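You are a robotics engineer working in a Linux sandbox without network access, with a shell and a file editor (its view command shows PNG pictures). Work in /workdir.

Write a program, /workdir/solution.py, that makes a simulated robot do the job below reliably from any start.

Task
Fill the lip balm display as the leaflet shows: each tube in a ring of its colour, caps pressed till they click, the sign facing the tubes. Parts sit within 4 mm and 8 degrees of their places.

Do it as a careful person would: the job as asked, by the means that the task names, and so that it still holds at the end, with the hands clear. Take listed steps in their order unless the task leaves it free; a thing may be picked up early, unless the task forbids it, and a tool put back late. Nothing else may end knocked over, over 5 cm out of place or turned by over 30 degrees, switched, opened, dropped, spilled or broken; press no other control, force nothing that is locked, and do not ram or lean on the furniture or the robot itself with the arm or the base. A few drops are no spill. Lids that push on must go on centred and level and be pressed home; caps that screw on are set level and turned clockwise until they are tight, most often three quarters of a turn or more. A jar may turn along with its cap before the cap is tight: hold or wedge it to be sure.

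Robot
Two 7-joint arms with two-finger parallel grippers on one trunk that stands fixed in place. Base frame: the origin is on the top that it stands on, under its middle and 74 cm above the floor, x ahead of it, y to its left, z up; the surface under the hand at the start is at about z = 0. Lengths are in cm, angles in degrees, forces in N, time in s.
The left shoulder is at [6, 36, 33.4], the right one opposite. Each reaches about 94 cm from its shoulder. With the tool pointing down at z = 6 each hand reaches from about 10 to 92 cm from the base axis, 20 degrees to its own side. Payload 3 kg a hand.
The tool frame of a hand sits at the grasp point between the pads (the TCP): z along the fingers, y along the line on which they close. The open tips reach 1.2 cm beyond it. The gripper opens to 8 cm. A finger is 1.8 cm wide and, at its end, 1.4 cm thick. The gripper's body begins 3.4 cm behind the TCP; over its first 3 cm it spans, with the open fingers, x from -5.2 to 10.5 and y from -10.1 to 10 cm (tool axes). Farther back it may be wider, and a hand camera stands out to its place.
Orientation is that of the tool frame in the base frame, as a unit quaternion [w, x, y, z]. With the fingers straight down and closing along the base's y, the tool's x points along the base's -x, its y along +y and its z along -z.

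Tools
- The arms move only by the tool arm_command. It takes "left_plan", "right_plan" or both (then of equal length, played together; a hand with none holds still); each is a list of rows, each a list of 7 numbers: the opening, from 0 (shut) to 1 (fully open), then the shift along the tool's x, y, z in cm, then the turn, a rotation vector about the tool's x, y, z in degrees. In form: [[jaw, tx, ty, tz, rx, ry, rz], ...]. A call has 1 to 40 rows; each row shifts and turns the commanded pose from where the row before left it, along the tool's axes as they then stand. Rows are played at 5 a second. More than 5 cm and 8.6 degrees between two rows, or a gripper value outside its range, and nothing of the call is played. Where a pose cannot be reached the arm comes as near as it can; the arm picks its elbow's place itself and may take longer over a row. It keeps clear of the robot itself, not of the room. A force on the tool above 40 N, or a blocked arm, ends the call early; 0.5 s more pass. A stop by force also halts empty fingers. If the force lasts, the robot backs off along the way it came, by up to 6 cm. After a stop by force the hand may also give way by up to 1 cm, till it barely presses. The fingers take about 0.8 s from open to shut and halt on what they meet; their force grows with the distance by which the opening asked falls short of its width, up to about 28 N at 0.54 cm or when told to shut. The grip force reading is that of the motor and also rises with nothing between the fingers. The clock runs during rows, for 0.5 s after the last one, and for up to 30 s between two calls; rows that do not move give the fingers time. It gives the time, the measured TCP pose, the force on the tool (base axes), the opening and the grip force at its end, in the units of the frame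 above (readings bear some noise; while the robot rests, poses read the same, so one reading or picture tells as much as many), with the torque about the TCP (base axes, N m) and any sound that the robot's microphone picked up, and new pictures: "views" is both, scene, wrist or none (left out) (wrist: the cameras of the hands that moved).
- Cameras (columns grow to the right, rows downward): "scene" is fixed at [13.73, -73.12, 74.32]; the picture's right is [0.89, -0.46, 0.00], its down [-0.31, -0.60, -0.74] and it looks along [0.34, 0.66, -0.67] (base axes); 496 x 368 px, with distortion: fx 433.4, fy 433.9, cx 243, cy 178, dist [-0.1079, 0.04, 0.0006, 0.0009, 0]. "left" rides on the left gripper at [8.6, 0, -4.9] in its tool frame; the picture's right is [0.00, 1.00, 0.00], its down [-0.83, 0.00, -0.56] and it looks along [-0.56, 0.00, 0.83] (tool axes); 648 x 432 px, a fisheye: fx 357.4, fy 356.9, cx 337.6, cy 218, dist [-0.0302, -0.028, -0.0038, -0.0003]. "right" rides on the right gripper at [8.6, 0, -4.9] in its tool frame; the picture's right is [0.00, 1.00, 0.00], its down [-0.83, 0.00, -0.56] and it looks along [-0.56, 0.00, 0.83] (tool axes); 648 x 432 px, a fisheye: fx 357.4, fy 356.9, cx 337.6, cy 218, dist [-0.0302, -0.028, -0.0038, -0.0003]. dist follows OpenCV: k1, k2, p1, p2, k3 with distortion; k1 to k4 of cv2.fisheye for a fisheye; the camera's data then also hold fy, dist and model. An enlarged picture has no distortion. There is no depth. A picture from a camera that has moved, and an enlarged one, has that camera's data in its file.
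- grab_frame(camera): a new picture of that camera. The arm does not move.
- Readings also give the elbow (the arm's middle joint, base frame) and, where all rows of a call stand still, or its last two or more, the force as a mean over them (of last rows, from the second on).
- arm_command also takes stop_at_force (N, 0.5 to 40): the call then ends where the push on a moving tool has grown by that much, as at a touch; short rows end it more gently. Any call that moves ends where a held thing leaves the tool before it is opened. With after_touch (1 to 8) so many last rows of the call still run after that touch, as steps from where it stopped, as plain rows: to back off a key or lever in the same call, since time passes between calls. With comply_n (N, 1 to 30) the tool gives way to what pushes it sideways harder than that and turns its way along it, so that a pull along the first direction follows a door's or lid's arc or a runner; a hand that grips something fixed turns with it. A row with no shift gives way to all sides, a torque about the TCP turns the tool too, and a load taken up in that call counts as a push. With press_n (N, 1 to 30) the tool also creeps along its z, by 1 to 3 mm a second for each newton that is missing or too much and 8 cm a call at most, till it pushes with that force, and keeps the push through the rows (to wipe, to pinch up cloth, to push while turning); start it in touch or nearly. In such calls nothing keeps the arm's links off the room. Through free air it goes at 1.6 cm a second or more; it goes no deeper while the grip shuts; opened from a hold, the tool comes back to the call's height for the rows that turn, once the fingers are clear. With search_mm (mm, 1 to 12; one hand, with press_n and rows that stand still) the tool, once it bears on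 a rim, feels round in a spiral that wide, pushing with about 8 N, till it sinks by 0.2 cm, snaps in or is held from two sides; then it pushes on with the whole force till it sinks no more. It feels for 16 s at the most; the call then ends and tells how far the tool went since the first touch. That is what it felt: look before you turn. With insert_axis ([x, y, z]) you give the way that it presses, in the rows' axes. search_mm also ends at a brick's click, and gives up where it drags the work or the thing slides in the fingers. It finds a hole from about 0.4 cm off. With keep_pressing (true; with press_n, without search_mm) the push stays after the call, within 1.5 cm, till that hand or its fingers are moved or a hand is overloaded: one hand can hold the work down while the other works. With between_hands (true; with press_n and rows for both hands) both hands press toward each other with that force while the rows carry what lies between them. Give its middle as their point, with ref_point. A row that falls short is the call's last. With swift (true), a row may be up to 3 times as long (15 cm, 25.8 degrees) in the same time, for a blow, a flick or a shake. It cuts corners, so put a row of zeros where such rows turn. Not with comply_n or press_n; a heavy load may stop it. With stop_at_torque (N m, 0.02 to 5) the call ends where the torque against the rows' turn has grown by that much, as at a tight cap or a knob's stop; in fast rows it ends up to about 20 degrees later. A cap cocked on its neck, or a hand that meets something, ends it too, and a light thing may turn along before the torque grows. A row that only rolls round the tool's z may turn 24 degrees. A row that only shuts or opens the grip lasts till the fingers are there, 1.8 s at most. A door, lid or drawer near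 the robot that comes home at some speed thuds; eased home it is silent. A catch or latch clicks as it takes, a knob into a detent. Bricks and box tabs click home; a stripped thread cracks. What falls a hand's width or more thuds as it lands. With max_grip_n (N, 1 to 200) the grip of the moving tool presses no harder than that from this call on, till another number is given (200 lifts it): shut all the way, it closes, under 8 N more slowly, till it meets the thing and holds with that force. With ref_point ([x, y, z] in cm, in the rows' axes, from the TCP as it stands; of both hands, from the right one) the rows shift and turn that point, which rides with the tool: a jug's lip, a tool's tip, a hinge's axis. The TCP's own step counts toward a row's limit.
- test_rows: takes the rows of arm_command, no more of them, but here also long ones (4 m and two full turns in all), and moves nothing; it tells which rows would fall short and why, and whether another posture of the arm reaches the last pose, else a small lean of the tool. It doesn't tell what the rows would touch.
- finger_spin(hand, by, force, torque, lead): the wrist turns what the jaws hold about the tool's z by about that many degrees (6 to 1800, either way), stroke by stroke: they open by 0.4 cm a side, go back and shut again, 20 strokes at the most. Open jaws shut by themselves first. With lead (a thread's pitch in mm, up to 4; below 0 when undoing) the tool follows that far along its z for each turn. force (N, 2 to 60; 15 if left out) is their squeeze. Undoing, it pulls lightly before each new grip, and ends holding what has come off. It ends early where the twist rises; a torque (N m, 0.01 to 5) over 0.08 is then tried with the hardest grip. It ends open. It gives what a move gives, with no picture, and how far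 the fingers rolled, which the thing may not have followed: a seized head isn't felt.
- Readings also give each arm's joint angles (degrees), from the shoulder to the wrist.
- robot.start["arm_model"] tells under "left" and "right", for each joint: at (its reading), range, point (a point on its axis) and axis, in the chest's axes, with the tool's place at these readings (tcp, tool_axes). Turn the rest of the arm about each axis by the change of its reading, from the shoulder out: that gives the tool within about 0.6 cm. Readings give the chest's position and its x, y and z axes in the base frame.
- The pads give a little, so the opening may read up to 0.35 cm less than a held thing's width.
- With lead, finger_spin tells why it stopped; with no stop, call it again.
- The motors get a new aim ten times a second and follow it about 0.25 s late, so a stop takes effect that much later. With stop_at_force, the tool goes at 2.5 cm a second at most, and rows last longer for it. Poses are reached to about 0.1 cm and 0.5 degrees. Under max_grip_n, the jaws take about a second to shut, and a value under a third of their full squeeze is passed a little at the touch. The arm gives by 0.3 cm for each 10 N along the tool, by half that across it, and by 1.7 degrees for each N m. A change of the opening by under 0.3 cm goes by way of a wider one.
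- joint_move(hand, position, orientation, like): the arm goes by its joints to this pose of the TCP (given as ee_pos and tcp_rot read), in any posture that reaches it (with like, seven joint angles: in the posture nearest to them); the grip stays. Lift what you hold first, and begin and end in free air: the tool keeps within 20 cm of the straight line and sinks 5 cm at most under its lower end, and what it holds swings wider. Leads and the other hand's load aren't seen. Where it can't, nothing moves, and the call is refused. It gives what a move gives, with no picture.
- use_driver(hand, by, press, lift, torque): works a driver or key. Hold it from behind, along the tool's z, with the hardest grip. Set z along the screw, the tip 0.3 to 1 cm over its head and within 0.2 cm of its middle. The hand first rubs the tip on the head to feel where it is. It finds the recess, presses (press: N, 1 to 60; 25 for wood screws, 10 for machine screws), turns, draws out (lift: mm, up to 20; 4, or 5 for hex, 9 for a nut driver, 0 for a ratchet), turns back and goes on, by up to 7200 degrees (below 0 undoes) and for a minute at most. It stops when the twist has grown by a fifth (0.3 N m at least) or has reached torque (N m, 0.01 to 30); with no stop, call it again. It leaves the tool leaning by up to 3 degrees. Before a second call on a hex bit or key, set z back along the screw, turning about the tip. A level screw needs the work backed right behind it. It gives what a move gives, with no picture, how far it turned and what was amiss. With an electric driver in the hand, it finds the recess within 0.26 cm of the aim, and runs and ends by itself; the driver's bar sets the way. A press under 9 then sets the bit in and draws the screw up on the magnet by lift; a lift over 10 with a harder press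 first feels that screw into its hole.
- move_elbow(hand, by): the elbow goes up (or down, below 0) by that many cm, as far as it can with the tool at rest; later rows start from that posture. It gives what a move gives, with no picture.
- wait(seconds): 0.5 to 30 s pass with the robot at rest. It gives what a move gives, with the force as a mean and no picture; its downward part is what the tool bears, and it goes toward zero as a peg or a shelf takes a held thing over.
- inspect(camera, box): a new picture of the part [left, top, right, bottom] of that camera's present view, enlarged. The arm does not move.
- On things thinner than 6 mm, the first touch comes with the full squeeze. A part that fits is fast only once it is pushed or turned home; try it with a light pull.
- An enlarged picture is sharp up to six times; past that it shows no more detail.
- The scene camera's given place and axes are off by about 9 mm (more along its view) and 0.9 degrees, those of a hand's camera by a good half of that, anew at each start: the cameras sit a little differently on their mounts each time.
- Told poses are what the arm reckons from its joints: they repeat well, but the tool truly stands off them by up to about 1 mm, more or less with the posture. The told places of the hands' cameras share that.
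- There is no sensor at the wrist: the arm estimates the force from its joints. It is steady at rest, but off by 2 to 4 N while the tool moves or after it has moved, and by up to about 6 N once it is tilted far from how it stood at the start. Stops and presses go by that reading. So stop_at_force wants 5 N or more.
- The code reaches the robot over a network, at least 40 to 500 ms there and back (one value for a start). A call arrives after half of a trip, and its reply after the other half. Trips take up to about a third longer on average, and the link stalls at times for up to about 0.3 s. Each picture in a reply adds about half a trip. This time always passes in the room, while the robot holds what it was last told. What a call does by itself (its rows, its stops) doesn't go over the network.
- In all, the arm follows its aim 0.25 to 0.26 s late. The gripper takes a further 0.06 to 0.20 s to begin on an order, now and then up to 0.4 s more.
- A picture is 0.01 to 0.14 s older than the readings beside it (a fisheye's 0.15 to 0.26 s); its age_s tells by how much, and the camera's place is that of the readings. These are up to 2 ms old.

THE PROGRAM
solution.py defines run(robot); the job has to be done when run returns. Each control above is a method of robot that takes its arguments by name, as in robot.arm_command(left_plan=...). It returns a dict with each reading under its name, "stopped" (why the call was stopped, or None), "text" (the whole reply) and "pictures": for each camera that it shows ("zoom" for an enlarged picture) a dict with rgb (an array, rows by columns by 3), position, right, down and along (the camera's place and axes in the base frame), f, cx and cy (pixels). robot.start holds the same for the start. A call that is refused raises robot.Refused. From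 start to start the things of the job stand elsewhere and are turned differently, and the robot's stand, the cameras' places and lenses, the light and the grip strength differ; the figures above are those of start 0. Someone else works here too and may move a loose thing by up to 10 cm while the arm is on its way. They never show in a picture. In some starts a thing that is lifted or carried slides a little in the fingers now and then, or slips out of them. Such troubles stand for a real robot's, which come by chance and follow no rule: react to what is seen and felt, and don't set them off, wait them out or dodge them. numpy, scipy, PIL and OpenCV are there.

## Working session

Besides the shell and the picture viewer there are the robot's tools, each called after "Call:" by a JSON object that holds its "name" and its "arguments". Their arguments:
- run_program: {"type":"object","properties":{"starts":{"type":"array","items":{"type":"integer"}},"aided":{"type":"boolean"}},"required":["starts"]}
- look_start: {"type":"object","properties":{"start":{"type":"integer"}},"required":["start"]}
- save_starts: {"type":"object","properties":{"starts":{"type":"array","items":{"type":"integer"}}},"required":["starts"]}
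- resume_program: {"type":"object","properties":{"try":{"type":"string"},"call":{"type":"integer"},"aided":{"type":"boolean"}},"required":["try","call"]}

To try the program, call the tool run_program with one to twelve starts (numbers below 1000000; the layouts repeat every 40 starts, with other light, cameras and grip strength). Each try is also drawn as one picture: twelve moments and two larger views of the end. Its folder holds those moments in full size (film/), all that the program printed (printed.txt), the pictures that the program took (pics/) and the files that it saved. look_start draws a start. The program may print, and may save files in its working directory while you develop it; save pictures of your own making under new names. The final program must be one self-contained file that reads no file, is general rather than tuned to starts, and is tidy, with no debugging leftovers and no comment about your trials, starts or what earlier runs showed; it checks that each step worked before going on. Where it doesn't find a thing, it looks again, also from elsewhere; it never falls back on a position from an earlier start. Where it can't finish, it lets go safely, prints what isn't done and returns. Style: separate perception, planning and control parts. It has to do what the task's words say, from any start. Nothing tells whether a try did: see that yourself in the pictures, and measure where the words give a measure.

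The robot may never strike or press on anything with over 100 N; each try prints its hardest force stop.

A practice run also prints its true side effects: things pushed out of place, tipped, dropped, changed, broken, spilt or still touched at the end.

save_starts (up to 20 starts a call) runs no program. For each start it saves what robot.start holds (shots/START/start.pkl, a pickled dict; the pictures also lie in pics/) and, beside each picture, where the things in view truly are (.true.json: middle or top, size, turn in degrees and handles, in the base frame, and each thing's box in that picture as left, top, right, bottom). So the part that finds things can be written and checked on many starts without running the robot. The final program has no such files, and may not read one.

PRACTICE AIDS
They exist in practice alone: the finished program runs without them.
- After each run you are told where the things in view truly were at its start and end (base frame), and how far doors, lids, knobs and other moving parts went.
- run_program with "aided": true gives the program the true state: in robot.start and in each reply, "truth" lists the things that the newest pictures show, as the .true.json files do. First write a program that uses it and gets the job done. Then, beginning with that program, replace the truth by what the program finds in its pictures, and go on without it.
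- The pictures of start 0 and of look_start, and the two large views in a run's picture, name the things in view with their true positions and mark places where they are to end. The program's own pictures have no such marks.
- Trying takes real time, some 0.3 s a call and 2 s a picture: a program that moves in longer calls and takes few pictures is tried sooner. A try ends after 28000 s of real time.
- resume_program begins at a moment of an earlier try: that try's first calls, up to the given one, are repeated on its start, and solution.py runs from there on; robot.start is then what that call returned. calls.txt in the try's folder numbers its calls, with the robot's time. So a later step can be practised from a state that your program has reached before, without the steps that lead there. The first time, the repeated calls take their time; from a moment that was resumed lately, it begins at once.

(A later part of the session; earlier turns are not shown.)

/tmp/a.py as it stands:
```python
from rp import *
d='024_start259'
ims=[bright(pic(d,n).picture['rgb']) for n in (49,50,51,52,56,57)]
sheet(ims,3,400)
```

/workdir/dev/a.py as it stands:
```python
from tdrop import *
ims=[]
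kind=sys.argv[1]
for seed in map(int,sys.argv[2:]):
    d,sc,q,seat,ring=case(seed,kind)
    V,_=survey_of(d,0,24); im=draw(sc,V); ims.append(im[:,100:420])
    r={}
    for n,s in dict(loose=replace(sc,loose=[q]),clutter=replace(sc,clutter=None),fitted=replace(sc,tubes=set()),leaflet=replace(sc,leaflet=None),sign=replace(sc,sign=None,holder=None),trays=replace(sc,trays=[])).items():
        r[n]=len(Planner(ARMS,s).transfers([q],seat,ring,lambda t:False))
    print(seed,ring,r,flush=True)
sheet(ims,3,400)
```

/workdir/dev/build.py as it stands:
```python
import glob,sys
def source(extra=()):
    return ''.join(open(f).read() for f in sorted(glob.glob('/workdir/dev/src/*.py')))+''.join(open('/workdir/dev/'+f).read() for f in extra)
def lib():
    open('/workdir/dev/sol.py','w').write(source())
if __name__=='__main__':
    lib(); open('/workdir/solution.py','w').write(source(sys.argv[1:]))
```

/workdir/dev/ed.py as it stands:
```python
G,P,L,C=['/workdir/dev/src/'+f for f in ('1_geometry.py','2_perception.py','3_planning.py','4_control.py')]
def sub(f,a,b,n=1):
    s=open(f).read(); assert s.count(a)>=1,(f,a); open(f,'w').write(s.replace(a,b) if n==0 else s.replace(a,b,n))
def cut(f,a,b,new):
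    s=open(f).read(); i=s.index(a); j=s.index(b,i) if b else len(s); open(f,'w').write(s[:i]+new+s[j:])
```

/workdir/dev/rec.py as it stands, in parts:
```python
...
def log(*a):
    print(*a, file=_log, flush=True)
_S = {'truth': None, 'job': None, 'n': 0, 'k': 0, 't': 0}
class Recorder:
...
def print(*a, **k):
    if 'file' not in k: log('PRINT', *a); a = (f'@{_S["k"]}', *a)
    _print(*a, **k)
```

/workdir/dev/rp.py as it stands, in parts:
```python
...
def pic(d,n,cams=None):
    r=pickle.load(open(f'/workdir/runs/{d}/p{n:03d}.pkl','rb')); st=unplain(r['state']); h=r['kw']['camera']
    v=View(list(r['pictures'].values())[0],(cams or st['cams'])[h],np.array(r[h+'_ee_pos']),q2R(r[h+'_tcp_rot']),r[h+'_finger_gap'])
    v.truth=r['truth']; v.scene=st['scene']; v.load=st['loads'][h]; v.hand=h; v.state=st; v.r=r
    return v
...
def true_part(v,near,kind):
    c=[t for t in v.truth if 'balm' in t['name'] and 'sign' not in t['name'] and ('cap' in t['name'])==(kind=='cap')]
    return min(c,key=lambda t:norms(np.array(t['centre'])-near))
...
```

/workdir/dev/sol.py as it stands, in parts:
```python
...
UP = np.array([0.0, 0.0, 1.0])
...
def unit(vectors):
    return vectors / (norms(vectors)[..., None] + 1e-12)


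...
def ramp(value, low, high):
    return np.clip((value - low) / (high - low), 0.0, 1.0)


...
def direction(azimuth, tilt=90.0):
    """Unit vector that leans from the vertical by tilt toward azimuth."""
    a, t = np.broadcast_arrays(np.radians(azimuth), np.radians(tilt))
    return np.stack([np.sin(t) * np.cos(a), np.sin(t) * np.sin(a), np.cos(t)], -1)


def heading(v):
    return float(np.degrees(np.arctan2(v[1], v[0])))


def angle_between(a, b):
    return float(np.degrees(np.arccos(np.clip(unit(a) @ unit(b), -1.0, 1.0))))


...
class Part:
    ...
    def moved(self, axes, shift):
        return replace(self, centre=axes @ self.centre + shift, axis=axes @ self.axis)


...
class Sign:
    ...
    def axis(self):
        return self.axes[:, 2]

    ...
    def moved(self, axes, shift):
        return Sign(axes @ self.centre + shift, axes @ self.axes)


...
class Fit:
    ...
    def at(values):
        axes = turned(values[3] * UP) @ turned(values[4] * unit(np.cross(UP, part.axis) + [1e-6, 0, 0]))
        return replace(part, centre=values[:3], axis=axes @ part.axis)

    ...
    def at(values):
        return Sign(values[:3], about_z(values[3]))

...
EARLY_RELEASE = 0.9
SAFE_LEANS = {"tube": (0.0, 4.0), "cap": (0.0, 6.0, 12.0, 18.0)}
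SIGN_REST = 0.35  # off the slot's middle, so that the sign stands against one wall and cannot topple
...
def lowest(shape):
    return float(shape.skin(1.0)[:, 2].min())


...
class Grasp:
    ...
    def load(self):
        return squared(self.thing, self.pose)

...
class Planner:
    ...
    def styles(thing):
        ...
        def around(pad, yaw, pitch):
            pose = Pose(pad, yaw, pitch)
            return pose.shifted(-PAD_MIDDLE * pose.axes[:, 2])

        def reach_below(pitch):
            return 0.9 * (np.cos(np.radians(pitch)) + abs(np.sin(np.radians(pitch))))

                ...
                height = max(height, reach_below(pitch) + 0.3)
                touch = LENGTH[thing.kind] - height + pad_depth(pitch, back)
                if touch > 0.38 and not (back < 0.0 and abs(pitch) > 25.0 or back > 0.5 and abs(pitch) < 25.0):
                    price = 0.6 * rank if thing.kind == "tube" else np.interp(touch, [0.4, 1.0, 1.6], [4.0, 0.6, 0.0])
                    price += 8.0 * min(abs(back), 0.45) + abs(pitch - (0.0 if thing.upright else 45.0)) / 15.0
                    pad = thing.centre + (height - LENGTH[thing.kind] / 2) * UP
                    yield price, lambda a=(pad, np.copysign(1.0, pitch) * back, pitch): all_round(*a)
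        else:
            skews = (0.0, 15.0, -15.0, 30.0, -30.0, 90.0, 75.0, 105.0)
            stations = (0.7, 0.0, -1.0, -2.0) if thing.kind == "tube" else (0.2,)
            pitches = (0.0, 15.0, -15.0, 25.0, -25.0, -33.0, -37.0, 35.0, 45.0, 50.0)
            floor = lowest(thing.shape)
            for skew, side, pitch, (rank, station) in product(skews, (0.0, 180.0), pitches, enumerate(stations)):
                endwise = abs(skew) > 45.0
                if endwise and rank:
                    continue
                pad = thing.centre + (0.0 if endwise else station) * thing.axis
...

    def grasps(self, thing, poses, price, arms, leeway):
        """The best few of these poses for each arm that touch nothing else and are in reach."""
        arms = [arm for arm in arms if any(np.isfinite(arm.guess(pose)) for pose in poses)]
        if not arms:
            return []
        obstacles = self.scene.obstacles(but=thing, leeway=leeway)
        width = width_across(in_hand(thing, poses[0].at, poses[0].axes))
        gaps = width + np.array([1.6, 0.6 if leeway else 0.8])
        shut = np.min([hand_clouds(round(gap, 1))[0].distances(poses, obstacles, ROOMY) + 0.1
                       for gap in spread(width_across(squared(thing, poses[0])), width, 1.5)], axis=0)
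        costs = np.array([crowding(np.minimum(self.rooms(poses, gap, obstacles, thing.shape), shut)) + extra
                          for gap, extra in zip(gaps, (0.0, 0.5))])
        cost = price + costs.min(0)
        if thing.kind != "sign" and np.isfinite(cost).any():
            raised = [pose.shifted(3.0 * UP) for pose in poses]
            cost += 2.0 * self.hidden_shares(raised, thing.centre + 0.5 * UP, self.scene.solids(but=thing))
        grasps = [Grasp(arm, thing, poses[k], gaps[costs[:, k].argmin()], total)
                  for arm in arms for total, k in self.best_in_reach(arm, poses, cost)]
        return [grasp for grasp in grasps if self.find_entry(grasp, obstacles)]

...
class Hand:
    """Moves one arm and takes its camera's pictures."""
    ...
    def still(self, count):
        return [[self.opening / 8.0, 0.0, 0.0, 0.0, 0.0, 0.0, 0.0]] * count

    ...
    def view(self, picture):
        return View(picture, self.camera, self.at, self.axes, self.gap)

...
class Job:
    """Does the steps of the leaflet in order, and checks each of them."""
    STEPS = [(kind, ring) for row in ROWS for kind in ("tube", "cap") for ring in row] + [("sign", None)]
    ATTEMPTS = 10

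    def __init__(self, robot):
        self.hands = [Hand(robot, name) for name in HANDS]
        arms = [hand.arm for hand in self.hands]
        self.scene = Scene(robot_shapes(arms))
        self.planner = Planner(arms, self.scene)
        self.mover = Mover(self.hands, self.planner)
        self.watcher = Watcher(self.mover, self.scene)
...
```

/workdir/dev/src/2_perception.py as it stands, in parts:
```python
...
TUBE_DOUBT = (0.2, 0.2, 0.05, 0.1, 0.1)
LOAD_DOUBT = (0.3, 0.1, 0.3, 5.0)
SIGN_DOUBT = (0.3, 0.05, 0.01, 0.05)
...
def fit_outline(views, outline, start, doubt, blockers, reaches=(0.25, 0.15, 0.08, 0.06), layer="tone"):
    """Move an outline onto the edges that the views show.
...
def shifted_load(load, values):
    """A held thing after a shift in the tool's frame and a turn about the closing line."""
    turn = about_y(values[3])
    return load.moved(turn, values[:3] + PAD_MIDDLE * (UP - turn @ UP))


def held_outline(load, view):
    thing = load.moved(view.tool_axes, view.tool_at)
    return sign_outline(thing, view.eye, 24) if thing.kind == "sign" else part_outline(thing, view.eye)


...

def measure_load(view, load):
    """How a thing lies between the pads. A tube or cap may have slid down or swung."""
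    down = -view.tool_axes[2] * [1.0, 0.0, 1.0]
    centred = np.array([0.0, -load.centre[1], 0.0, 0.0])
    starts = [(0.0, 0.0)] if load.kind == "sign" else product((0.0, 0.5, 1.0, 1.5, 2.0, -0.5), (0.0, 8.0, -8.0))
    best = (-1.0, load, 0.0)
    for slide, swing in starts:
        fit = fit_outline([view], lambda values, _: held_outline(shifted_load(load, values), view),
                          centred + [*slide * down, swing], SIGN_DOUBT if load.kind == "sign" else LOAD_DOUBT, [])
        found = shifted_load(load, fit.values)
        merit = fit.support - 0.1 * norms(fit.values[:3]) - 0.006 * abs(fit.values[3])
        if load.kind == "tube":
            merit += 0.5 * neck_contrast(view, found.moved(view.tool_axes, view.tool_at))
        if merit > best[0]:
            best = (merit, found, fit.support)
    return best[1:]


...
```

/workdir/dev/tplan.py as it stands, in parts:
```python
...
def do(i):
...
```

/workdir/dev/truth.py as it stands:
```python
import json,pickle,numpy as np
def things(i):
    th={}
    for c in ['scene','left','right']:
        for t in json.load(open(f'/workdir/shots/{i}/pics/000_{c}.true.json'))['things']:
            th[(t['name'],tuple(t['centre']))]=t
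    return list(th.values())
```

View /workdir/dev/v.png

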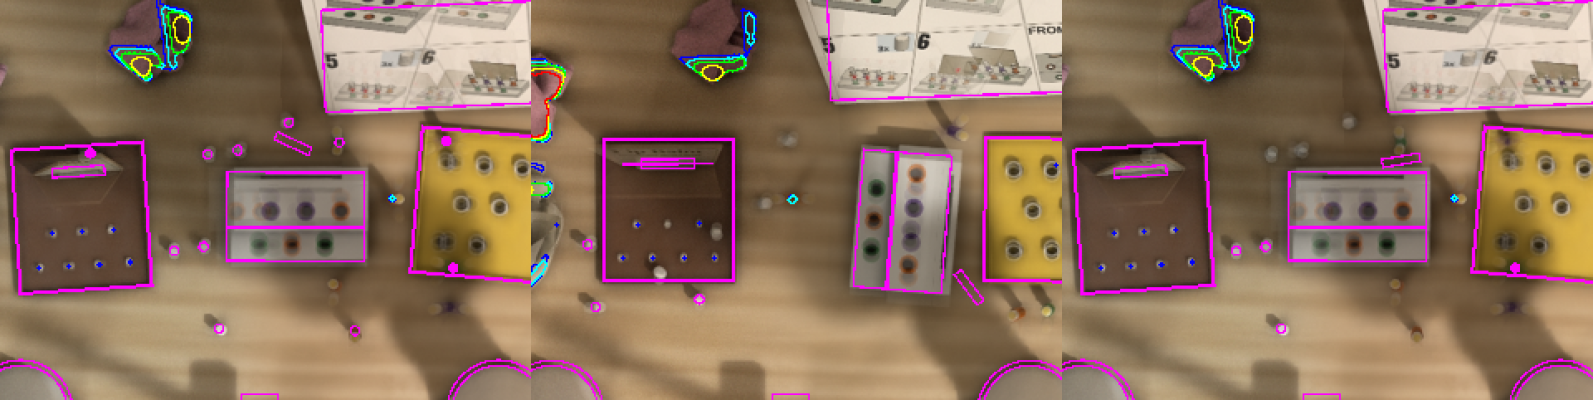

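```bash
cd /workdir/dev; export OMP_NUM_THREADS=1; cat > e3.py <<'E'
from ed import *
cut(L,'''            skews = (0.0, 15.0, -15.0, 30.0''','''    def grasps(self''','''            floor, pitches = lowest(thing.shape), (0.0, 15.0, -15.0, 25.0, -25.0, -33.0, -37.0, 35.0, 45.0, 50.0)
            for skew, side, pitch in product(SKEWS[thing.kind], (0.0, 180.0), pitches):
                yaw, endwise = heading(thing.axis) + side + skew, abs(skew) > 45.0
                righting = 0.0 if endwise else pitch if side == 0.0 else -pitch
                price = (min(abs(skew), abs(skew - 90.0)) / 15.0 + endwise
                         + (abs(righting - 47.0) / 15.0 if righting > 30.0 else abs(pitch) / 30.0))
                along = direction(yaw) if endwise else thing.axis
                for station, extra in STATIONS["ends" if endwise else thing.kind]:
                    pad = thing.centre + station * along
                    pad = pad + max(0.0, floor + reach_below(pitch) + 0.2 - pad[2]) * UP
                    yield price + extra, lambda a=(pad, yaw, pitch): [around(*a)]

''')
sub(L,'''SAFE_LEANS =''','''SKEWS = {"tube": (0.0, 15.0, -15.0, 30.0, -30.0, 40.0, -40.0, 90.0, 75.0, 105.0),
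         "cap": (0.0, 15.0, -15.0, 30.0, -30.0, 42.0, -42.0, 90.0, 75.0, 105.0, 60.0, 120.0)}
STATIONS = {"tube": ((0.7, 0.0), (0.0, 0.3), (-1.0, 0.6), (-2.0, 0.9)),  # off a lying part's middle, and the price
            "cap": ((0.2, 0.0), (-0.7, 2.0), (0.8, 2.0)), "ends": ((0.0, 0.0), (0.6, 2.0), (-0.6, 2.0))}
SAFE_LEANS =''')
E
python e3.py; python tdrop.py cap x 31 32 40 48 47 52 71 78 90; python tdrop.py tube x 60 66 140
```

```text
32 256 [29. 12.] -10 room0.0 r15g3.7>15L l45g3.2>-33U seat 6s
31 252 [42.  1.] 14 room0.2 l0g3.7>0L l-33g3.2>51U seat 8s
40 240 [ 50. -10.] 40 room0.3 FAIL 12s
48 266 [37.  6.] 38 room0.3 FAIL 15s
47 248 [ 15. -21.] 115 room2.8 FAIL 14s
52 256 [27.  1.] -37 room0.1 FAIL 13s
71 252 [22. -4.] 16 room0.1 l15g3.7>15L r50g3.2>-34U seat 5s
78 267 [25.  7.] 84 room0.6 l15g3.7>0L r45g3.2>-33U seat 5s
90 249 [21. 18.] 99 room0.9 r15g4.2>0L l45g3.2>-33U seat 4s
Counter({('seat', 2): 5, ('FAIL', 0): 4})
60 240 [46. -5.] -116 room1.0 l15g7.6>0L r-25g3.2>61U seat 15s
66 247 [ 25. -27.] 37 room1.3 FAIL 16s
140 240 [ 44. -12.] -80 room0.4 r25g6.8>0L l50g3.2>-40U seat 4s
Counter({('seat', 2): 2, ('FAIL', 0): 1})
```

```bash
cd /workdir/dev; export OMP_NUM_THREADS=1; sed -i 's/^    for n,s in dict(\(.*\)).items():/    for n,s in dict(loose=replace(sc,loose=[q]),fitted=replace(sc,tubes=set())).items():/; s/sheet(ims,3,400)/sheet(ims,2,400)/' a.py; python a.py cap 40 48 47 52
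```

```text
40 3 {'loose': 0, 'fitted': 0}
48 0 {'loose': 0, 'fitted': 0}
47 0 {'loose': 0, 'fitted': 0}
52 6 {'loose': 0, 'fitted': 0}
```

View /workdir/dev/v.png

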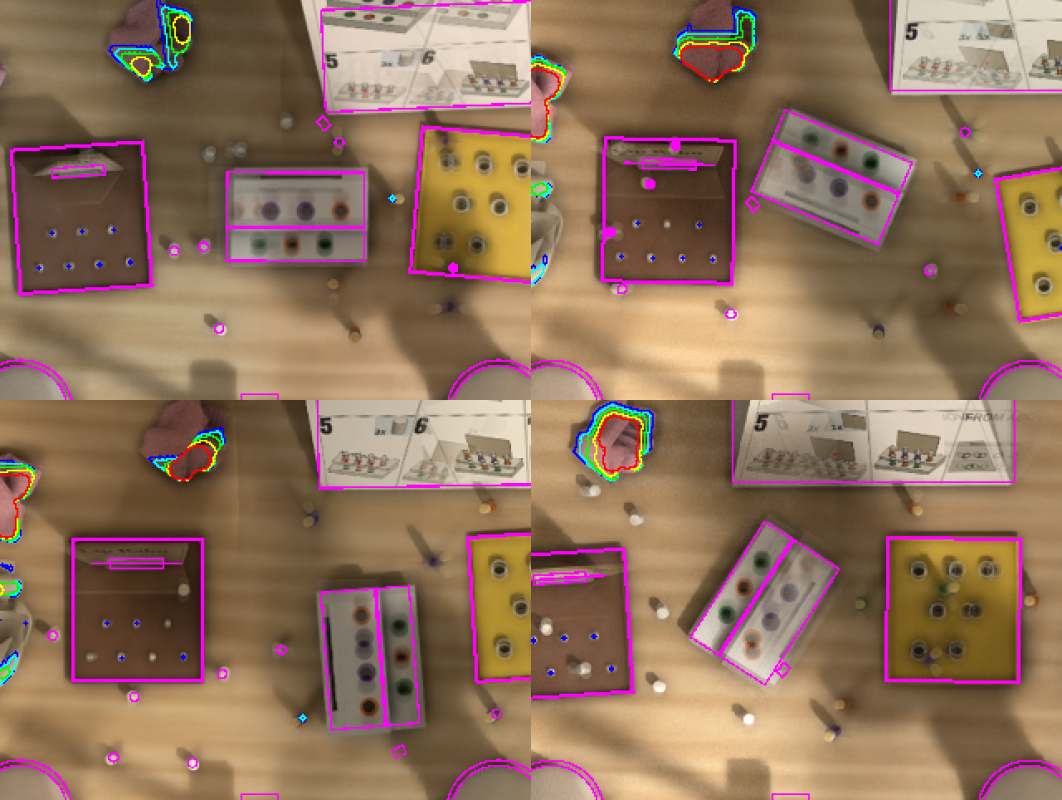

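```bash
cd /workdir/dev; export OMP_NUM_THREADS=1; cat > e4.py <<'E'
from ed import *
cut(P,'''def measure_load(view''','''        found = shifted_load(load, fit.values)''','''def measure_load(view, load):
    """How a thing lies between the pads. A tube or cap may have slid or swung.

    A swing hardly shows on a tube that lies across the line of sight, so there it is not looked for.
    """
    held, down = load.moved(view.tool_axes, view.tool_at), -view.tool_axes[2] * [1.0, 0.0, 1.0]
    shows = ramp(abs(unit(held.centre - view.eye) @ held.axis), 0.15, 0.5) if load.kind == "tube" else 1.0
    slides = [far * down for far in (0.0, 0.5, 1.0, 1.5, 2.0, -0.5)]
    slides += [far * load.axis for far in (0.5, -0.5, 1.0, -1.0) if abs(held.axis[2]) < 0.7]
    starts, doubt = product(slides, sorted({0.0, 8.0 * shows, -8.0 * shows})), (*LOAD_DOUBT, 0.5 + 4.5 * shows)
    if load.kind == "sign":
        starts, doubt = [(np.zeros(3), 0.0)], SIGN_DOUBT
    best = (-1.0, load, 0.0)
    for slide, swing in starts:
        fit = fit_outline([view], lambda values, _: held_outline(shifted_load(load, values), view),
                          [*(slide - load.centre * [0.0, 1.0, 0.0]), swing], doubt, [])
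''')
sub(P,'LOAD_DOUBT = (0.3, 0.1, 0.3, 5.0)','LOAD_DOUBT = (0.3, 0.1, 0.3)')
E
python e4.py; cat > a.py <<'E'
from rp import *
d='024_start259'
for n in range(45,80):
    v=pic(d,n)
    if v.load and v.load.kind=='tube' and not v.fisheye:
        l,s=measure_load(v,v.load); h=l.moved(v.tool_axes,v.tool_at); t=true_part(v,h.centre,'tube')
        print(n,v.load.centre,l.centre,f'{s:.2f}',h.centre-t['centre'],round(angle_between(h.axis,UP),1),t.get('tilt'),round(float(abs(unit(h.centre-v.eye)@h.axis)),2))
E
python a.py; sed -n 362,680p src/2_perception.py
```

```text
46 [ 0.03 -0.    1.26] [-0.1  -0.02  1.23] 0.99 [-0.06  0.09  0.01] 1.8 0 0.6
47 [-0.1  -0.02  1.23] [-0.07 -0.02  1.17] 0.88 [-0.03 -0.02  0.1 ] 0.5 2 0.61
51 [-0.22 -0.    0.92] [ 0.4  -0.02  1.45] 0.65 [-0.08  0.07  0.06] 89.0 90 0.09
57 [-0.08 -0.    0.96] [ 0.04 -0.02  0.91] 0.85 [-0.03  0.03  0.12] 86.0 90 0.29
63 [-0.09  0.    0.93] [0.04 0.01 0.88] 0.82 [-0.1   0.08  0.18] 85.1 90 0.27
69 [-0.93 -0.    0.39] [-0.75  0.04  0.35] 0.69 [-0.04 -0.08  0.14] 82.9 90 0.31
    doubled = np.minimum(outer[:-5], outer[5:]) - np.minimum(outer[2:-3], outer[3:-2])
    openness = np.percentile(doubled.max(0), 35) - 0.5 * np.median(inner)
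    return np.sign(facing) * (0.06 * abs(facing) - openness)


# --- The block ------------------------------------------------------------------

def find_block(views, scene):
    """The block by its pattern of coloured rings on white, or None."""
    masks = [view.open_to(scene.robot) for view in views]
    local = np.moveaxis(np.mgrid[-52:53, -52:53], 0, -1) * Grid.STEP
    maps = {z: [mosaic(views, masks, name, z)[0].astype(np.float32) for name in ("ring", "white")]
            for z in (BACK_HEIGHT, FRONT_HEIGHT)}
    best = (0.0, None)
    for yaw in np.arange(0.0, 360.0, 4.0):
        uv = local @ about_z(yaw)[:2, :2]
        to_ring = np.linalg.norm(uv[:, :, None] - RINGS[:, :2], axis=-1).min(-1)
        top = (np.abs(uv) < [BLOCK_HALF_LENGTH, BLOCK_HALF_WIDTH]).all(-1)
        score = 0.0
        for z, tier in ((BACK_HEIGHT, uv[..., 1] > BLOCK_STEP), (FRONT_HEIGHT, uv[..., 1] < BLOCK_STEP)):
            for image, where in zip(maps[z], (to_ring < RING_RADIUS, top & (to_ring > 1.6))):
                kernel = (where & tier).astype(np.float32) / where.sum()
                score = score + 0.5 * cv2.filter2D(image, -1, kernel, borderType=cv2.BORDER_CONSTANT)
        if score.max() > best[0]:
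            cell = np.unravel_index(score.argmax(), Grid.SHAPE)
            best = (score.max(), Block(np.array([*Grid.point(cell), 0.0]), wrap(yaw)))
    return best[1] if best[0] > 0.55 else None


def measure_block(views, block, blockers, rough=False, fine=False):
    """The block as the rings' outer edges place it, and how well they agree."""
    reaches = (0.7, 0.5, 0.3, 0.2, 0.1, 0.06) if rough else (0.3, 0.2, 0.1, 0.06)
    fit = fit_outline(views, ring_outline, [*block.origin, block.yaw],
                      [0.3, 0.3, 0.01, 0.1] if fine else [1.0, 1.0, 0.1, 5.0], blockers, reaches, "pallor")
    return Block(fit.values[:3], fit.values[3]), fit.support


def ring_colours(views, block):
    colours = []
    for centre in block.place(RINGS):
        points = circle(centre, *np.eye(3)[:2], 0.9 * RING_RADIUS, 24)[0]
        colours.append(max(COLOURS, key=lambda c: sum(v.sample(v.shade(c), points).sum() for v in views)))
    return colours


def calibrate(camera, close_views, far_views, block):
    """Find how the camera sits on its hand from views of the rings.

    Gives the block, and how well the close views agree with it.
    """
    def outline(values, view):
        camera.mount = values[4:]
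        view.remount()
        return ring_outline(values, view)

    values, doubt = [*block.origin, block.yaw, *np.zeros(6)], [1.0, 1.0, 0.1, 5.0] + [0.5] * 3 + [1.0] * 3
    close = fit_outline(close_views, outline, values, doubt, [], (1.1, 1.0, 0.7, 0.5, 0.3, 0.2, 0.1, 0.06), "pallor")
    values = fit_outline(close_views + far_views, outline, close.values, doubt, [], (0.5, 0.3, 0.2, 0.1, 0.06),
                         "pallor").values
    camera.mount = values[4:]
    for view in close_views + far_views:
        view.remount()
    return Block(values[:3], values[3]), close.support


# --- The sign -------------------------------------------------------------------

def sign_outline(sign, eye, across=5):
    """The sign's edges that show from eye, and the rim of its flower."""
    local_eye = (eye - sign.centre) @ sign.axes
    pieces = []
    for k, first, second in product(range(3), (-1, 1), (-1, 1)):
        i, j = (k + 1) % 3, (k + 2) % 3
        line = np.zeros((across if k == 1 else 30, 3))
        line[:, k] = np.linspace(-1.0, 1.0, len(line)) * (0.5 if k == 1 else 0.95)
        line[:, i], line[:, j] = first, second
        shown = first * local_eye[i] > SIGN_HALF[i] or second * local_eye[j] > SIGN_HALF[j]
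        pieces.append((line * SIGN_HALF, np.tile(np.eye(3)[k], (len(line), 1)), np.full(len(line), shown)))
    flower = circle(np.array([0.0, -SIGN_HALF[1], FLOWER_HEIGHT]), *np.eye(3)[::2], FLOWER_RADIUS, 32)
    pieces.append((*flower, np.full(32, unit(local_eye)[1] < -0.2)))
    points, tangents, facing = (np.concatenate(arrays) for arrays in zip(*pieces))
    return sign.centre + points @ sign.axes.T, tangents @ sign.axes.T, facing


def edge_field(views, masks, z):
    """At each cell of a level, the edge that the views agree on, as a complex number of twice its angle."""
    plane = Grid.plane(z)
    total, count = np.zeros(Grid.SHAPE, complex), np.zeros(Grid.SHAPE)
    for view, mask in zip(views, masks):
        level = view.sample(np.dstack([cv2.GaussianBlur(view.tone, (0, 0), 1.5), mask]), plane)
        along_x, along_y = np.gradient(level[..., :3], axis=(0, 1))
        square = ((along_y - 1j * along_x) ** 2).sum(-1)
        total += level[..., 3] * square / (np.abs(square) + 0.04 ** 2)
        count += level[..., 3]
    return total / (count + 1.5)


def find_sign(views, scene):
    """The standing sign by its top edge, or None. Its cream side is the front."""
    known = scene.robot + scene.block.shapes() + scene.fitted()
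    masks = [view.open_to(known) for view in views]
    level = TRAY_FLOOR + SIGN_HALF[2]
    edges = edge_field(views, masks, level + SIGN_HALF[2])
    local = np.moveaxis(np.mgrid[-34:35, -34:35], 0, -1) * Grid.STEP
    best, turn = np.full(Grid.SHAPE, -1.0), np.zeros(Grid.SHAPE)
    for yaw in np.arange(0.0, 180.0, 3.0):
        along, across = np.moveaxis(np.abs(local @ about_z(yaw)[:2, :2]), -1, 0)
        kernel = ramp(across, 0.4, 0.15) * np.select([along < SIGN_HALF[0], along < SIGN_HALF[0] + 1.5], [1.0, -1.0])
        aligned = (edges * np.exp(-2j * np.radians(yaw))).real.astype(np.float32)
        score = cv2.filter2D(aligned, -1, kernel / kernel.clip(0).sum(), borderType=cv2.BORDER_CONSTANT)
        best, turn = np.maximum(best, score), np.where(score > best, yaw, turn)
    peaks = sorted(map(tuple, np.argwhere(best == ndimage.maximum_filter(best, 17))), key=lambda cell: -best[cell])
    face = lattice(np.arange(-6.0, 6.1, 1.0), [-SIGN_HALF[1]], np.arange(-2.0, 5.6, 1.0))

    def cream(sign):
        points = sign.centre + face @ sign.axes.T
        weights = [ramp(unit(sign.centre - view.eye) @ sign.axes[:, 1], 0.1, 0.3) * view.sample(mask, points)
                   for view, mask in zip(views, masks)]
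        fits = [view.sample(np.maximum(view.shade("cream"), view.shade("white")), points) for view in views]
        return np.sum(np.multiply(weights, fits)) / (np.sum(weights) + 10.0)

    found = []
    for cell in peaks[:4]:
        sides = [Sign(np.array([*Grid.point(cell), level]), about_z(turn[cell] + flip)) for flip in (0.0, 180.0)]
        sign, support = measure_sign(views, max(sides, key=cream), known)
        if support > 0.38 and cream(sign) > 0.15:
            found.append((support + best[cell], sign))
    return max(found, key=lambda pair: pair[0])[1] if found else None


def measure_sign(views, sign, blockers):
    """Refine the sign that stands in its holder."""
    def at(values):
        return Sign(values[:3], about_z(values[3]))

    fit = fit_outline(views, lambda values, view: sign_outline(at(values), view.eye), [*sign.centre, sign.yaw],
                      [0.5, 0.5, 0.1, 2.0], blockers + [sign.holder()], (0.7, 0.4, 0.25, 0.15))
    return at(fit.values), fit.support


def lean_in_slot(views, seat, blockers):
    """How far the sign leans in its slot, or None where it is not there."""
    def outline(values, view):
        axes = about_z(seat.yaw + values[3]) @ turned([values[4], 0.0, 0.0])
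        return sign_outline(Sign(seat.foot + seat.axes @ values[:3] + SIGN_HALF[2] * axes[:, 2], axes), view.eye)

    fit = max((fit_outline(views, outline, [0.0, 0.0, 0.0, 0.0, lean], [0.3, 0.05, 0.1, 0.3, 1.5], blockers,
                           (0.4, 0.25, 0.15, 0.1)) for lean in spread(-4.6, 4.6, 2.3)), key=lambda fit: fit.support)
    return abs(fit.values[4]) if fit.support > 0.45 and norms(fit.values[:3]) < 0.5 else None


# --- Trays, leaflet and clutter ---------------------------------------------------

def largest_patch(mask):
    labels, count = ndimage.label(mask)
    return labels == np.argmax(np.bincount(labels.ravel())[1:]) + 1 if count else mask


def find_trays(views, scene):
    masks = [view.open_to(scene.large()) for view in views]
    trays = []
    for name in ("yellow", "brown"):
        fits = (mosaic(views, masks, name, TRAY_RIM)[0] > 0.5).astype(np.uint8)
        patch = largest_patch(cv2.morphologyEx(fits, cv2.MORPH_OPEN, Grid.disc(0.8)))
        if patch.sum() * Grid.STEP ** 2 > 100.0:
            centre, size, angle = cv2.minAreaRect(Grid.point(np.argwhere(patch)).astype(np.float32))
            trays.append(Box(np.array([*centre, 0.0]), about_z(angle), np.array([*size, 2 * TRAY_FLOOR]) / 2))
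    return trays


def find_leaflet(views, scene):
    """The leaning leaflet, from the straight line where its white face meets the table."""
    masks = [view.open_to(scene.large()) for view in views]
    white, count = mosaic(views, masks, "white", 0.0)
    white = cv2.morphologyEx(((white > 0.5) & (count > 0.5)).astype(np.uint8), cv2.MORPH_OPEN, Grid.disc(0.6))
    bare = (mosaic(views, masks, "wood", 0.0)[0] > 0.5).astype(np.float32)
    behind = cv2.blur(white.astype(np.float32), (1, 16), anchor=(0, 0))
    before = cv2.blur(bare, (1, 6), anchor=(0, 5))
    border = (white[1:] > white[:-1]) & (behind[1:] > 0.7) & (before[:-1] > 0.5)
    points = Grid.point(np.argwhere(border) + [0.5, 0.0])
    if len(points) < 40:
        return None
    lines = [(yaw, points @ direction(yaw)[:2]) for yaw in np.arange(-20.0, 20.1, 0.5)]
    votes = [(np.abs(depth[:, None] - depth) < 0.3) for _, depth in lines]
    k = int(np.argmax([v.sum(1).max() for v in votes]))
    yaw, depth = lines[k]
    on_line = votes[k][votes[k].sum(1).argmax()]
    if on_line.sum() < 40:
        return None
    axes = about_z(yaw)
    across = spread(Grid.LOW[1], Grid.HIGH[1], Grid.STEP)
    strip = np.stack([np.full_like(across, depth[on_line].mean() + 0.8), across, 0 * across], 1) @ axes.T
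    stretch = ndimage.binary_closing((white > 0)[Grid.cell(strip)] | (count < 0.5)[Grid.cell(strip)], np.ones(12))
    labels = ndimage.label(stretch)[0]
    votes = labels[np.clip(np.searchsorted(across, points[on_line] @ axes[:2, 1]), 0, len(across) - 1)]
    ends = across[labels == np.bincount(votes[votes > 0], minlength=2).argmax()][[0, -1]]
    foot = axes @ [depth[on_line].mean(), ends.mean(), 0.0]
    half = np.array([7.0, np.ptp(ends) / 2 + 0.5, LEAFLET_LENGTH / 2])
    axes = axes @ about_y(LEAFLET_LEAN)
    return Box(foot + axes @ (half * [1, 0, 1]), axes, half)


def find_clutter(views, scene):
    """Cells where no view shows the bare table or a tray's floor behind."""
    masks = [view.open_to(scene.large() + scene.fitted() + [p.shape for p in scene.loose], 0.2) for view in views]
    footprints, below = [], True
    for z in Clutter.LEVELS:
        plane = Grid.plane(z - 0.3)
        bare, count = np.zeros(Grid.SHAPE), np.zeros(Grid.SHAPE)
        for view, mask in zip(views, masks):
            ground = np.minimum(view.shade("wood") + view.shade("yellow") + view.shade("brown"), 1.0)
            values = view.sample(np.dstack([ground * mask, mask]), plane)
            bare += values[..., 0]
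            count += values[..., 1]
        taken = ((count > 1.5) & (bare < 0.25 * count) & below).astype(np.uint8)
        below = cv2.morphologyEx(taken, cv2.MORPH_OPEN, Grid.disc(0.1 + 0.25 * z)) > 0
        footprints.append(below)
    return Clutter(footprints)


# --- Tubes and caps -----------------------------------------------------------------

def silhouette_score(views, masks, kind, colour, centres, axes):
    """How well parts at these places stand out from their ground on all sides, from 0 to 1."""
    tube, margin = kind == "tube", 0.22
    half = (BODY_LENGTH if tube else LENGTH[kind]) / 2
    bodies = centres + axes * (half - LENGTH[kind] / 2)
    stations = np.linspace(-0.4 if tube else -0.75, 0.75, 4)
    pattern = np.array([(0.0, side, t, 0.0) for side in (-1, 1) for t in stations]
                       + [(-end * np.cos(a), np.sin(a), end, 1.0) for end in (-1, 1)
                          for a in np.radians([-60.0, -20.0, 20.0, 60.0])])
    total, count = np.zeros(len(centres)), np.zeros(len(centres))
    for view, mask in zip(views, masks):
        sight = unit(view.eye - bodies)
        facing = (sight * axes).sum(1, keepdims=True)
        toward = unit(sight - facing * axes + 1e-6)
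        frame = np.stack([toward * np.sign(facing), np.cross(axes, toward), axes], 1)
        layers = np.dstack([view.shade(colour), mask])
        inner, outer = (view.sample(layers, bodies[:, None] + (pattern[:, :3] * np.stack(
            [np.full(16, RADIUS[kind] + m)] * 2 + [half + m * pattern[:, 3]], 1)) @ frame)
                        for m in (-margin, margin))
        shown = (inner[..., 1] * outer[..., 1]).reshape(-1, 4, 4)
        weight = shown.mean(2)
        contrast = (shown * (inner[..., 0] - outer[..., 0]).reshape(-1, 4, 4)).mean(2) / (weight + 1e-6)
        needed = np.ones(4)
        if tube:
            spots = (centres + 0.6 * toward)[:, None] + axes[:, None] * np.array([0.3, 0.9, 2.0, 2.4])[:, None]
            pallor = view.sample(view.pallor, spots)[..., 0] + 0.03
            contrast[:, 3] = ramp(pallor[:, 2:].mean(1) / pallor[:, :2].mean(1), 1.15, 1.7)
            weight, needed[2] = weight * ramp(np.abs(facing), 0.99, 0.9), 0.0
        mean = (weight * contrast).sum(1) / (weight.sum(1) + 1e-6)
        worst = (mean[:, None] + needed * weight * (contrast - mean[:, None])).min(1)
        trust = weight.mean(1) ** 2 * np.minimum(45.0 / norms(view.eye - bodies), 2.0) ** 2
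        total += trust * (mean + worst) / 2
        count += trust
    return total / (count + 0.15)


def settle(views, masks, part):
    """The pose near this one whose silhouette fits best. Only a lying part may be propped up."""
    lying = not part.upright
    propped = lying and len(views) > 2
    stencil = lattice(*([-1.0, 0.0, 1.0] if free else [0.0] for free in (True, True, propped, lying, propped)))
    turn = 20.0 / LENGTH[part.kind]
    values = np.array([*part.centre, heading(part.axis), angle_between(part.axis, UP)])
    for size in (1.0, 1.0, 1.0, 0.5, 0.5, 0.25):
        trials = values + size * stencil * [0.15, 0.15, 0.15, turn, turn]
        axes, rise = direction(*trials[:, 3:].T), trials[:, 2] - part.centre[2]
        scores = silhouette_score(views, masks, part.kind, part.colour, trials[:, :3], axes)
        scores -= 0.2 * np.abs(rise) + lying * 2.0 * np.maximum(np.abs(axes[:, 2]) * LENGTH[part.kind] / 2 - rise, 0.0)
        values = trials[np.argmax(scores - 1e-3 * np.abs(stencil).sum(1))]
    return replace(part, centre=values[:3], axis=direction(*values[3:]), score=float(scores.max()))


def patches(views, masks, colour, z):
    """The cells of a level where a colour stands out from its surroundings."""
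    fits = mosaic(views, masks, colour, z)[0].astype(np.float32)
    core, ground = (cv2.GaussianBlur(fits, (0, 0), sigma / Grid.STEP) for sigma in (0.3, 1.4))
    return (core > 0.4) & (core - ground > 0.17)


def find_parts(views, scene, near=None, within=np.inf):
    """All loose tubes and caps, standing or lying, that the views show."""
    known = scene.large() + scene.fitted()
    masks = [view.open_to(known) for view in views]
    plane = Grid.plane(0.0)
    taken = known + [Yielding(shape, -1.5) for shape in scene.robot]
    area = np.min([shape.distance(plane + UP) for shape in taken], axis=0) > 0.3
    if near is not None:
        area &= np.linalg.norm(plane[..., :2] - near[:2], axis=-1) < within
    trials = []
    for colour in ("white", *COLOURS):
        kind = "cap" if colour == "white" else "tube"
        low, high = (area & patches(views, masks, colour, z + 0.3) for z in (RADIUS[kind], LENGTH[kind] / 2))
        low[1::2], low[:, 1::2] = False, False
        for seeds, height, turns in ((high | low, LENGTH[kind] / 2, [None]),
                                     (low, RADIUS[kind], np.arange(0.0, 360.0, 15.0))):
            centres = plane[seeds] + (scene.floor(plane[seeds]) + height)[:, None] * UP
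            for turn in turns[:12 if kind == "cap" else None] if seeds.any() else ():
                axis = UP if turn is None else direction(turn)
                scores = silhouette_score(views, masks, kind, colour, centres, np.tile(axis, (len(centres), 1)))
                trials += [Part(kind, colour, c, axis, s) for c, s in zip(centres, scores) if s > 0.17]
    parts = []
    while trials:
        first = max(trials, key=lambda p: p.score)
        group = [p for p in trials if p.colour == first.colour and first.shape.distance(p.centre) < 0.6]
        trials = [p for p in trials if p not in group]
        rivals = [max(kin, key=lambda p: p.score)
                  for kin in ([p for p in group if p.upright == up] for up in (True, False)) if kin]
        part = max((settle(views, masks, p) for p in rivals), key=lambda p: p.score + 0.04 * p.upright)
        if part.score > 0.2 and all(other.shape.distance(part.shape.skin(0.5)).min() > -0.3 for other in parts):
            parts.append(part)
    return parts
```

```bash
cd /workdir/dev; export OMP_NUM_THREADS=1; python - <<'E'
from ed import *
sub(P,'@ held.axis), 0.15, 0.5)','@ held.axis), 0.33, 0.5)')
sub(P,'0.5 + 4.5 * shows','0.3 + 4.7 * shows')
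E
python a.py; for f in ../runs/0*/log.txt; do grep -B3 "slipped" $f | grep -E "^  #.* arm" | tail -4 | grep -E "left the tool| g 0\.0" | sed "s|^|$(basename $(dirname $f)) |" | cut -c1-175; done; cat x1.py x3.py
```

```text
46 [ 0.03 -0.    1.26] [-0.1  -0.02  1.23] 0.99 [-0.06  0.09  0.01] 1.8 0 0.6
47 [-0.1  -0.02  1.23] [-0.07 -0.02  1.17] 0.88 [-0.03 -0.02  0.1 ] 0.5 2 0.61
51 [-0.22 -0.    0.92] [ 0.4  -0.02  1.46] 0.62 [-0.08  0.07  0.06] 89.9 90 0.11
57 [-0.08 -0.    0.96] [ 0.03 -0.02  0.99] 0.82 [-0.    0.06  0.06] 89.5 90 0.34
63 [-0.09  0.    0.93] [ 0.1  -0.01  0.84] 0.74 [-0.08  0.05  0.25] 88.8 90 0.33
69 [-0.93 -0.    0.39] [-0.84  0.02  0.35] 0.64 [-0.02 -0.01  0.09] 87.7 90 0.4
018_start164   #316 t531 arm r 16  [43.89, -3.81, 17.17] F [0.0, -0.1, 1.2] g 0.0 q [35, 6, 6, 137, -1, 37, -37] heard: thud stopped in row 9 (right hand): the held thing left
018_start164   #368 t636 arm r 14  [37.18, 21.36, 16.94] F [0.4, -1.7, 1.1] g 0.0 q [58, 29, 4, 103, -2, 49, -24] heard: thud stopped in row 14 (right hand): the held thing le
018_start193   #354 t645 arm r 6  [46.91, -42.65, 7.53] F [0.7, 1.0, 0.8] g 0.0 q [-6, 11, -2, 153, 2, 16, -51] stopped in row 6 (right hand): the held thing left the tool; th
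018_start193   #575 t1072 arm l 13  [46.09, 9.87, 4.89] F [0.3, -1.7, -0.5] g 0.0 q [2, 52, 42, 102, -41, 92, 6] stopped in row 13 (left hand): the held thing left the tool; t
023_start247   #171 t335 arm l 10  [41.0, -10.46, 15.14] F [-0.6, -0.5, -0.2] g 0.0 q [39, 21, 15, 120, -8, 40, -41] heard: thud stopped in row 7 (left hand): the held thing l
023_start248   #443 t685 arm l 6  [43.46, 18.51, 13.8] F [0.1, -0.7, 0.4] g 0.0 q [5, -1, 20, 154, 1, 27, -65]
024_start259   #97 t193 arm l 10  [34.42, -1.03, 14.18] F [1.4, 0.1, -0.2] g 0.0 q [50, 6, 2, 144, 0, 30, -16] stopped in row 7 (left hand): the held thing left the tool; the 
024_start259   #675 t1255 arm r 13  [45.6, 15.22, 13.45] F [-1.1, -0.8, 1.1] g 0.0 q [29, 36, 26, 101, -20, 52, 4] heard: thud stopped in row 13 (right hand): the held thing l
def run(robot):
    job = _S['job'] = Job(Recorder(robot))
    try: print('undone', job.do())
    except Exception: log(_tb.format_exc()); print(_tb.format_exc()[-600:])
    print('t', _S['t'], 'pics', _S['n'], 'calls', _S['k'])
def run(robot):
    class H(Hand):
        def __init__(s, robot, name):
            s.robot, s.name, s.reading, s.opening, s.load, s.parked, s.clicked = robot, name, robot.start, 3.6, None, False, False
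    hand = H(robot, 'right')
    hand.reading = robot.wait(seconds=0.5)
    above = hand.pose; y = about_z(-98.9)[:, 1]
    hold = Pose(np.array([40.74, -5.82, 12.87]), above.yaw, above.pitch)
    print(hand.axes[:, 1], hand.axes[:, 2])
    def see():
        T = robot.grab_frame(camera='right')['truth']
        s = [t for t in T if 'sign' in t['name']][0]
        return f"{s['centre']} t{s['tilt']}"
    for d in (0, 0.15, 0.3, 0.45, 0.0, -0.15, -0.3, -0.45, 0.0, 0.2, -0.2):
        hand.go(hold.shifted(d * y), step=1.0)
        hand.go(hold.shifted(d * y), step=1.0)
        hand.set_opening(0.0); a = see(); F = hand.force @ y; off = (hand.at - hold.at) @ y
        hand.let_go(); b = see()
        hand.set_opening(3.6); robot.wait(seconds=4.0)
        print(d, f'{off:.2f} F{F:.1f} roll {np.degrees(hand.axes[:, 2] @ y):.1f}', a, '|', b, '|', see())
```

```bash
cd /workdir/dev; cat > x4.py <<'E'
_play = Hand.play
def _dropping(self, rows, **options):
    rng = _S['rng']
    if self.load and self.load.kind != 'sign' and not options and len(rows) >= 6 and self.at[2] > 6.5 and _S['drops'] < 3 and rng.random() < 0.0045 * len(rows) \
            and sum(abs(r[1]) + abs(r[2]) for r in rows) > 6:
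        i = int(rng.integers(1, len(rows) - 2)); _S['drops'] += 1
        rows = [list(r) for r in rows[:i + 2]]
        rows[i][0] = rows[i + 1][0] = (self.gap + 0.6) / 8
        log('INJECT', self.load.name)
        rows += self.still(4)
    return _play(self, rows, **options)
Hand.play = _dropping
def run(robot):
    _S['rng'] = np.random.default_rng(int(abs(sum(robot.start['left_ee_pos']) * 1000 + robot.start['pictures']['left']['rgb'].sum()))); _S['drops'] = 0; _S['limit'] = 1300
    job = _S['job'] = Job(Recorder(robot))
    try: print('undone', job.do())
    except Exception: log(_tb.format_exc()); print(_tb.format_exc()[-600:])
    print('t', _S['t'], 'pics', _S['n'], 'calls', _S['k'], 'drops', _S['drops'])
E
python - <<'E'
from ed import *
sub(C,'ATTEMPTS = 10','ATTEMPTS = 14')
E
export OMP_NUM_THREADS=1; python tplan.py 0 2 4 5 9 20 25 29 33; python build.py rec.py x4.py; df -h /workdir | tail -1; du -sh ../runs
```

```text
0 [c6 l[45.1 25.5]p-35>-35 c4.8] Sr0c0.7 3s
2 [c6 l[34.1  5.9]p0>0 c1.4] [c6 l[48. -2.]p45>-33 c0.1] Sl0c2.3 4s
4 l7 [c6 l[18.6 32.6]p50>0 c6.0] [c6 l[22.  2.]p45>-33 c0.2] Sl0c1.4 4s
5 [c5 l[50. 23.]p-25>53 c1.2] [c6 l[41.8 37.1]p-40>-34 c6.0] Sl0c0.9 5s
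9 [t5 l[ 20.6 -34.5]p-40>-40 c4.6] r10 l5 Sr0c1.5 5s
20 l7 l6 Sr0c0.9 3s
25 l5 r5 r5 [c6 l[23.1 20.5]p45>-33 c3.7] Sr0c0.7 2s
29 r6 Sr0c0.3 4s
33 l14 r5 r7 Sr0c0.6 4s
{0.0: 95, -10.0: 13, 10.0: 3, 20.0: 4, -20.0: 7, 30.0: 2, -30.0: 2}
/dev/vda        252G   18G   64G  22% /
16G	../runs
```

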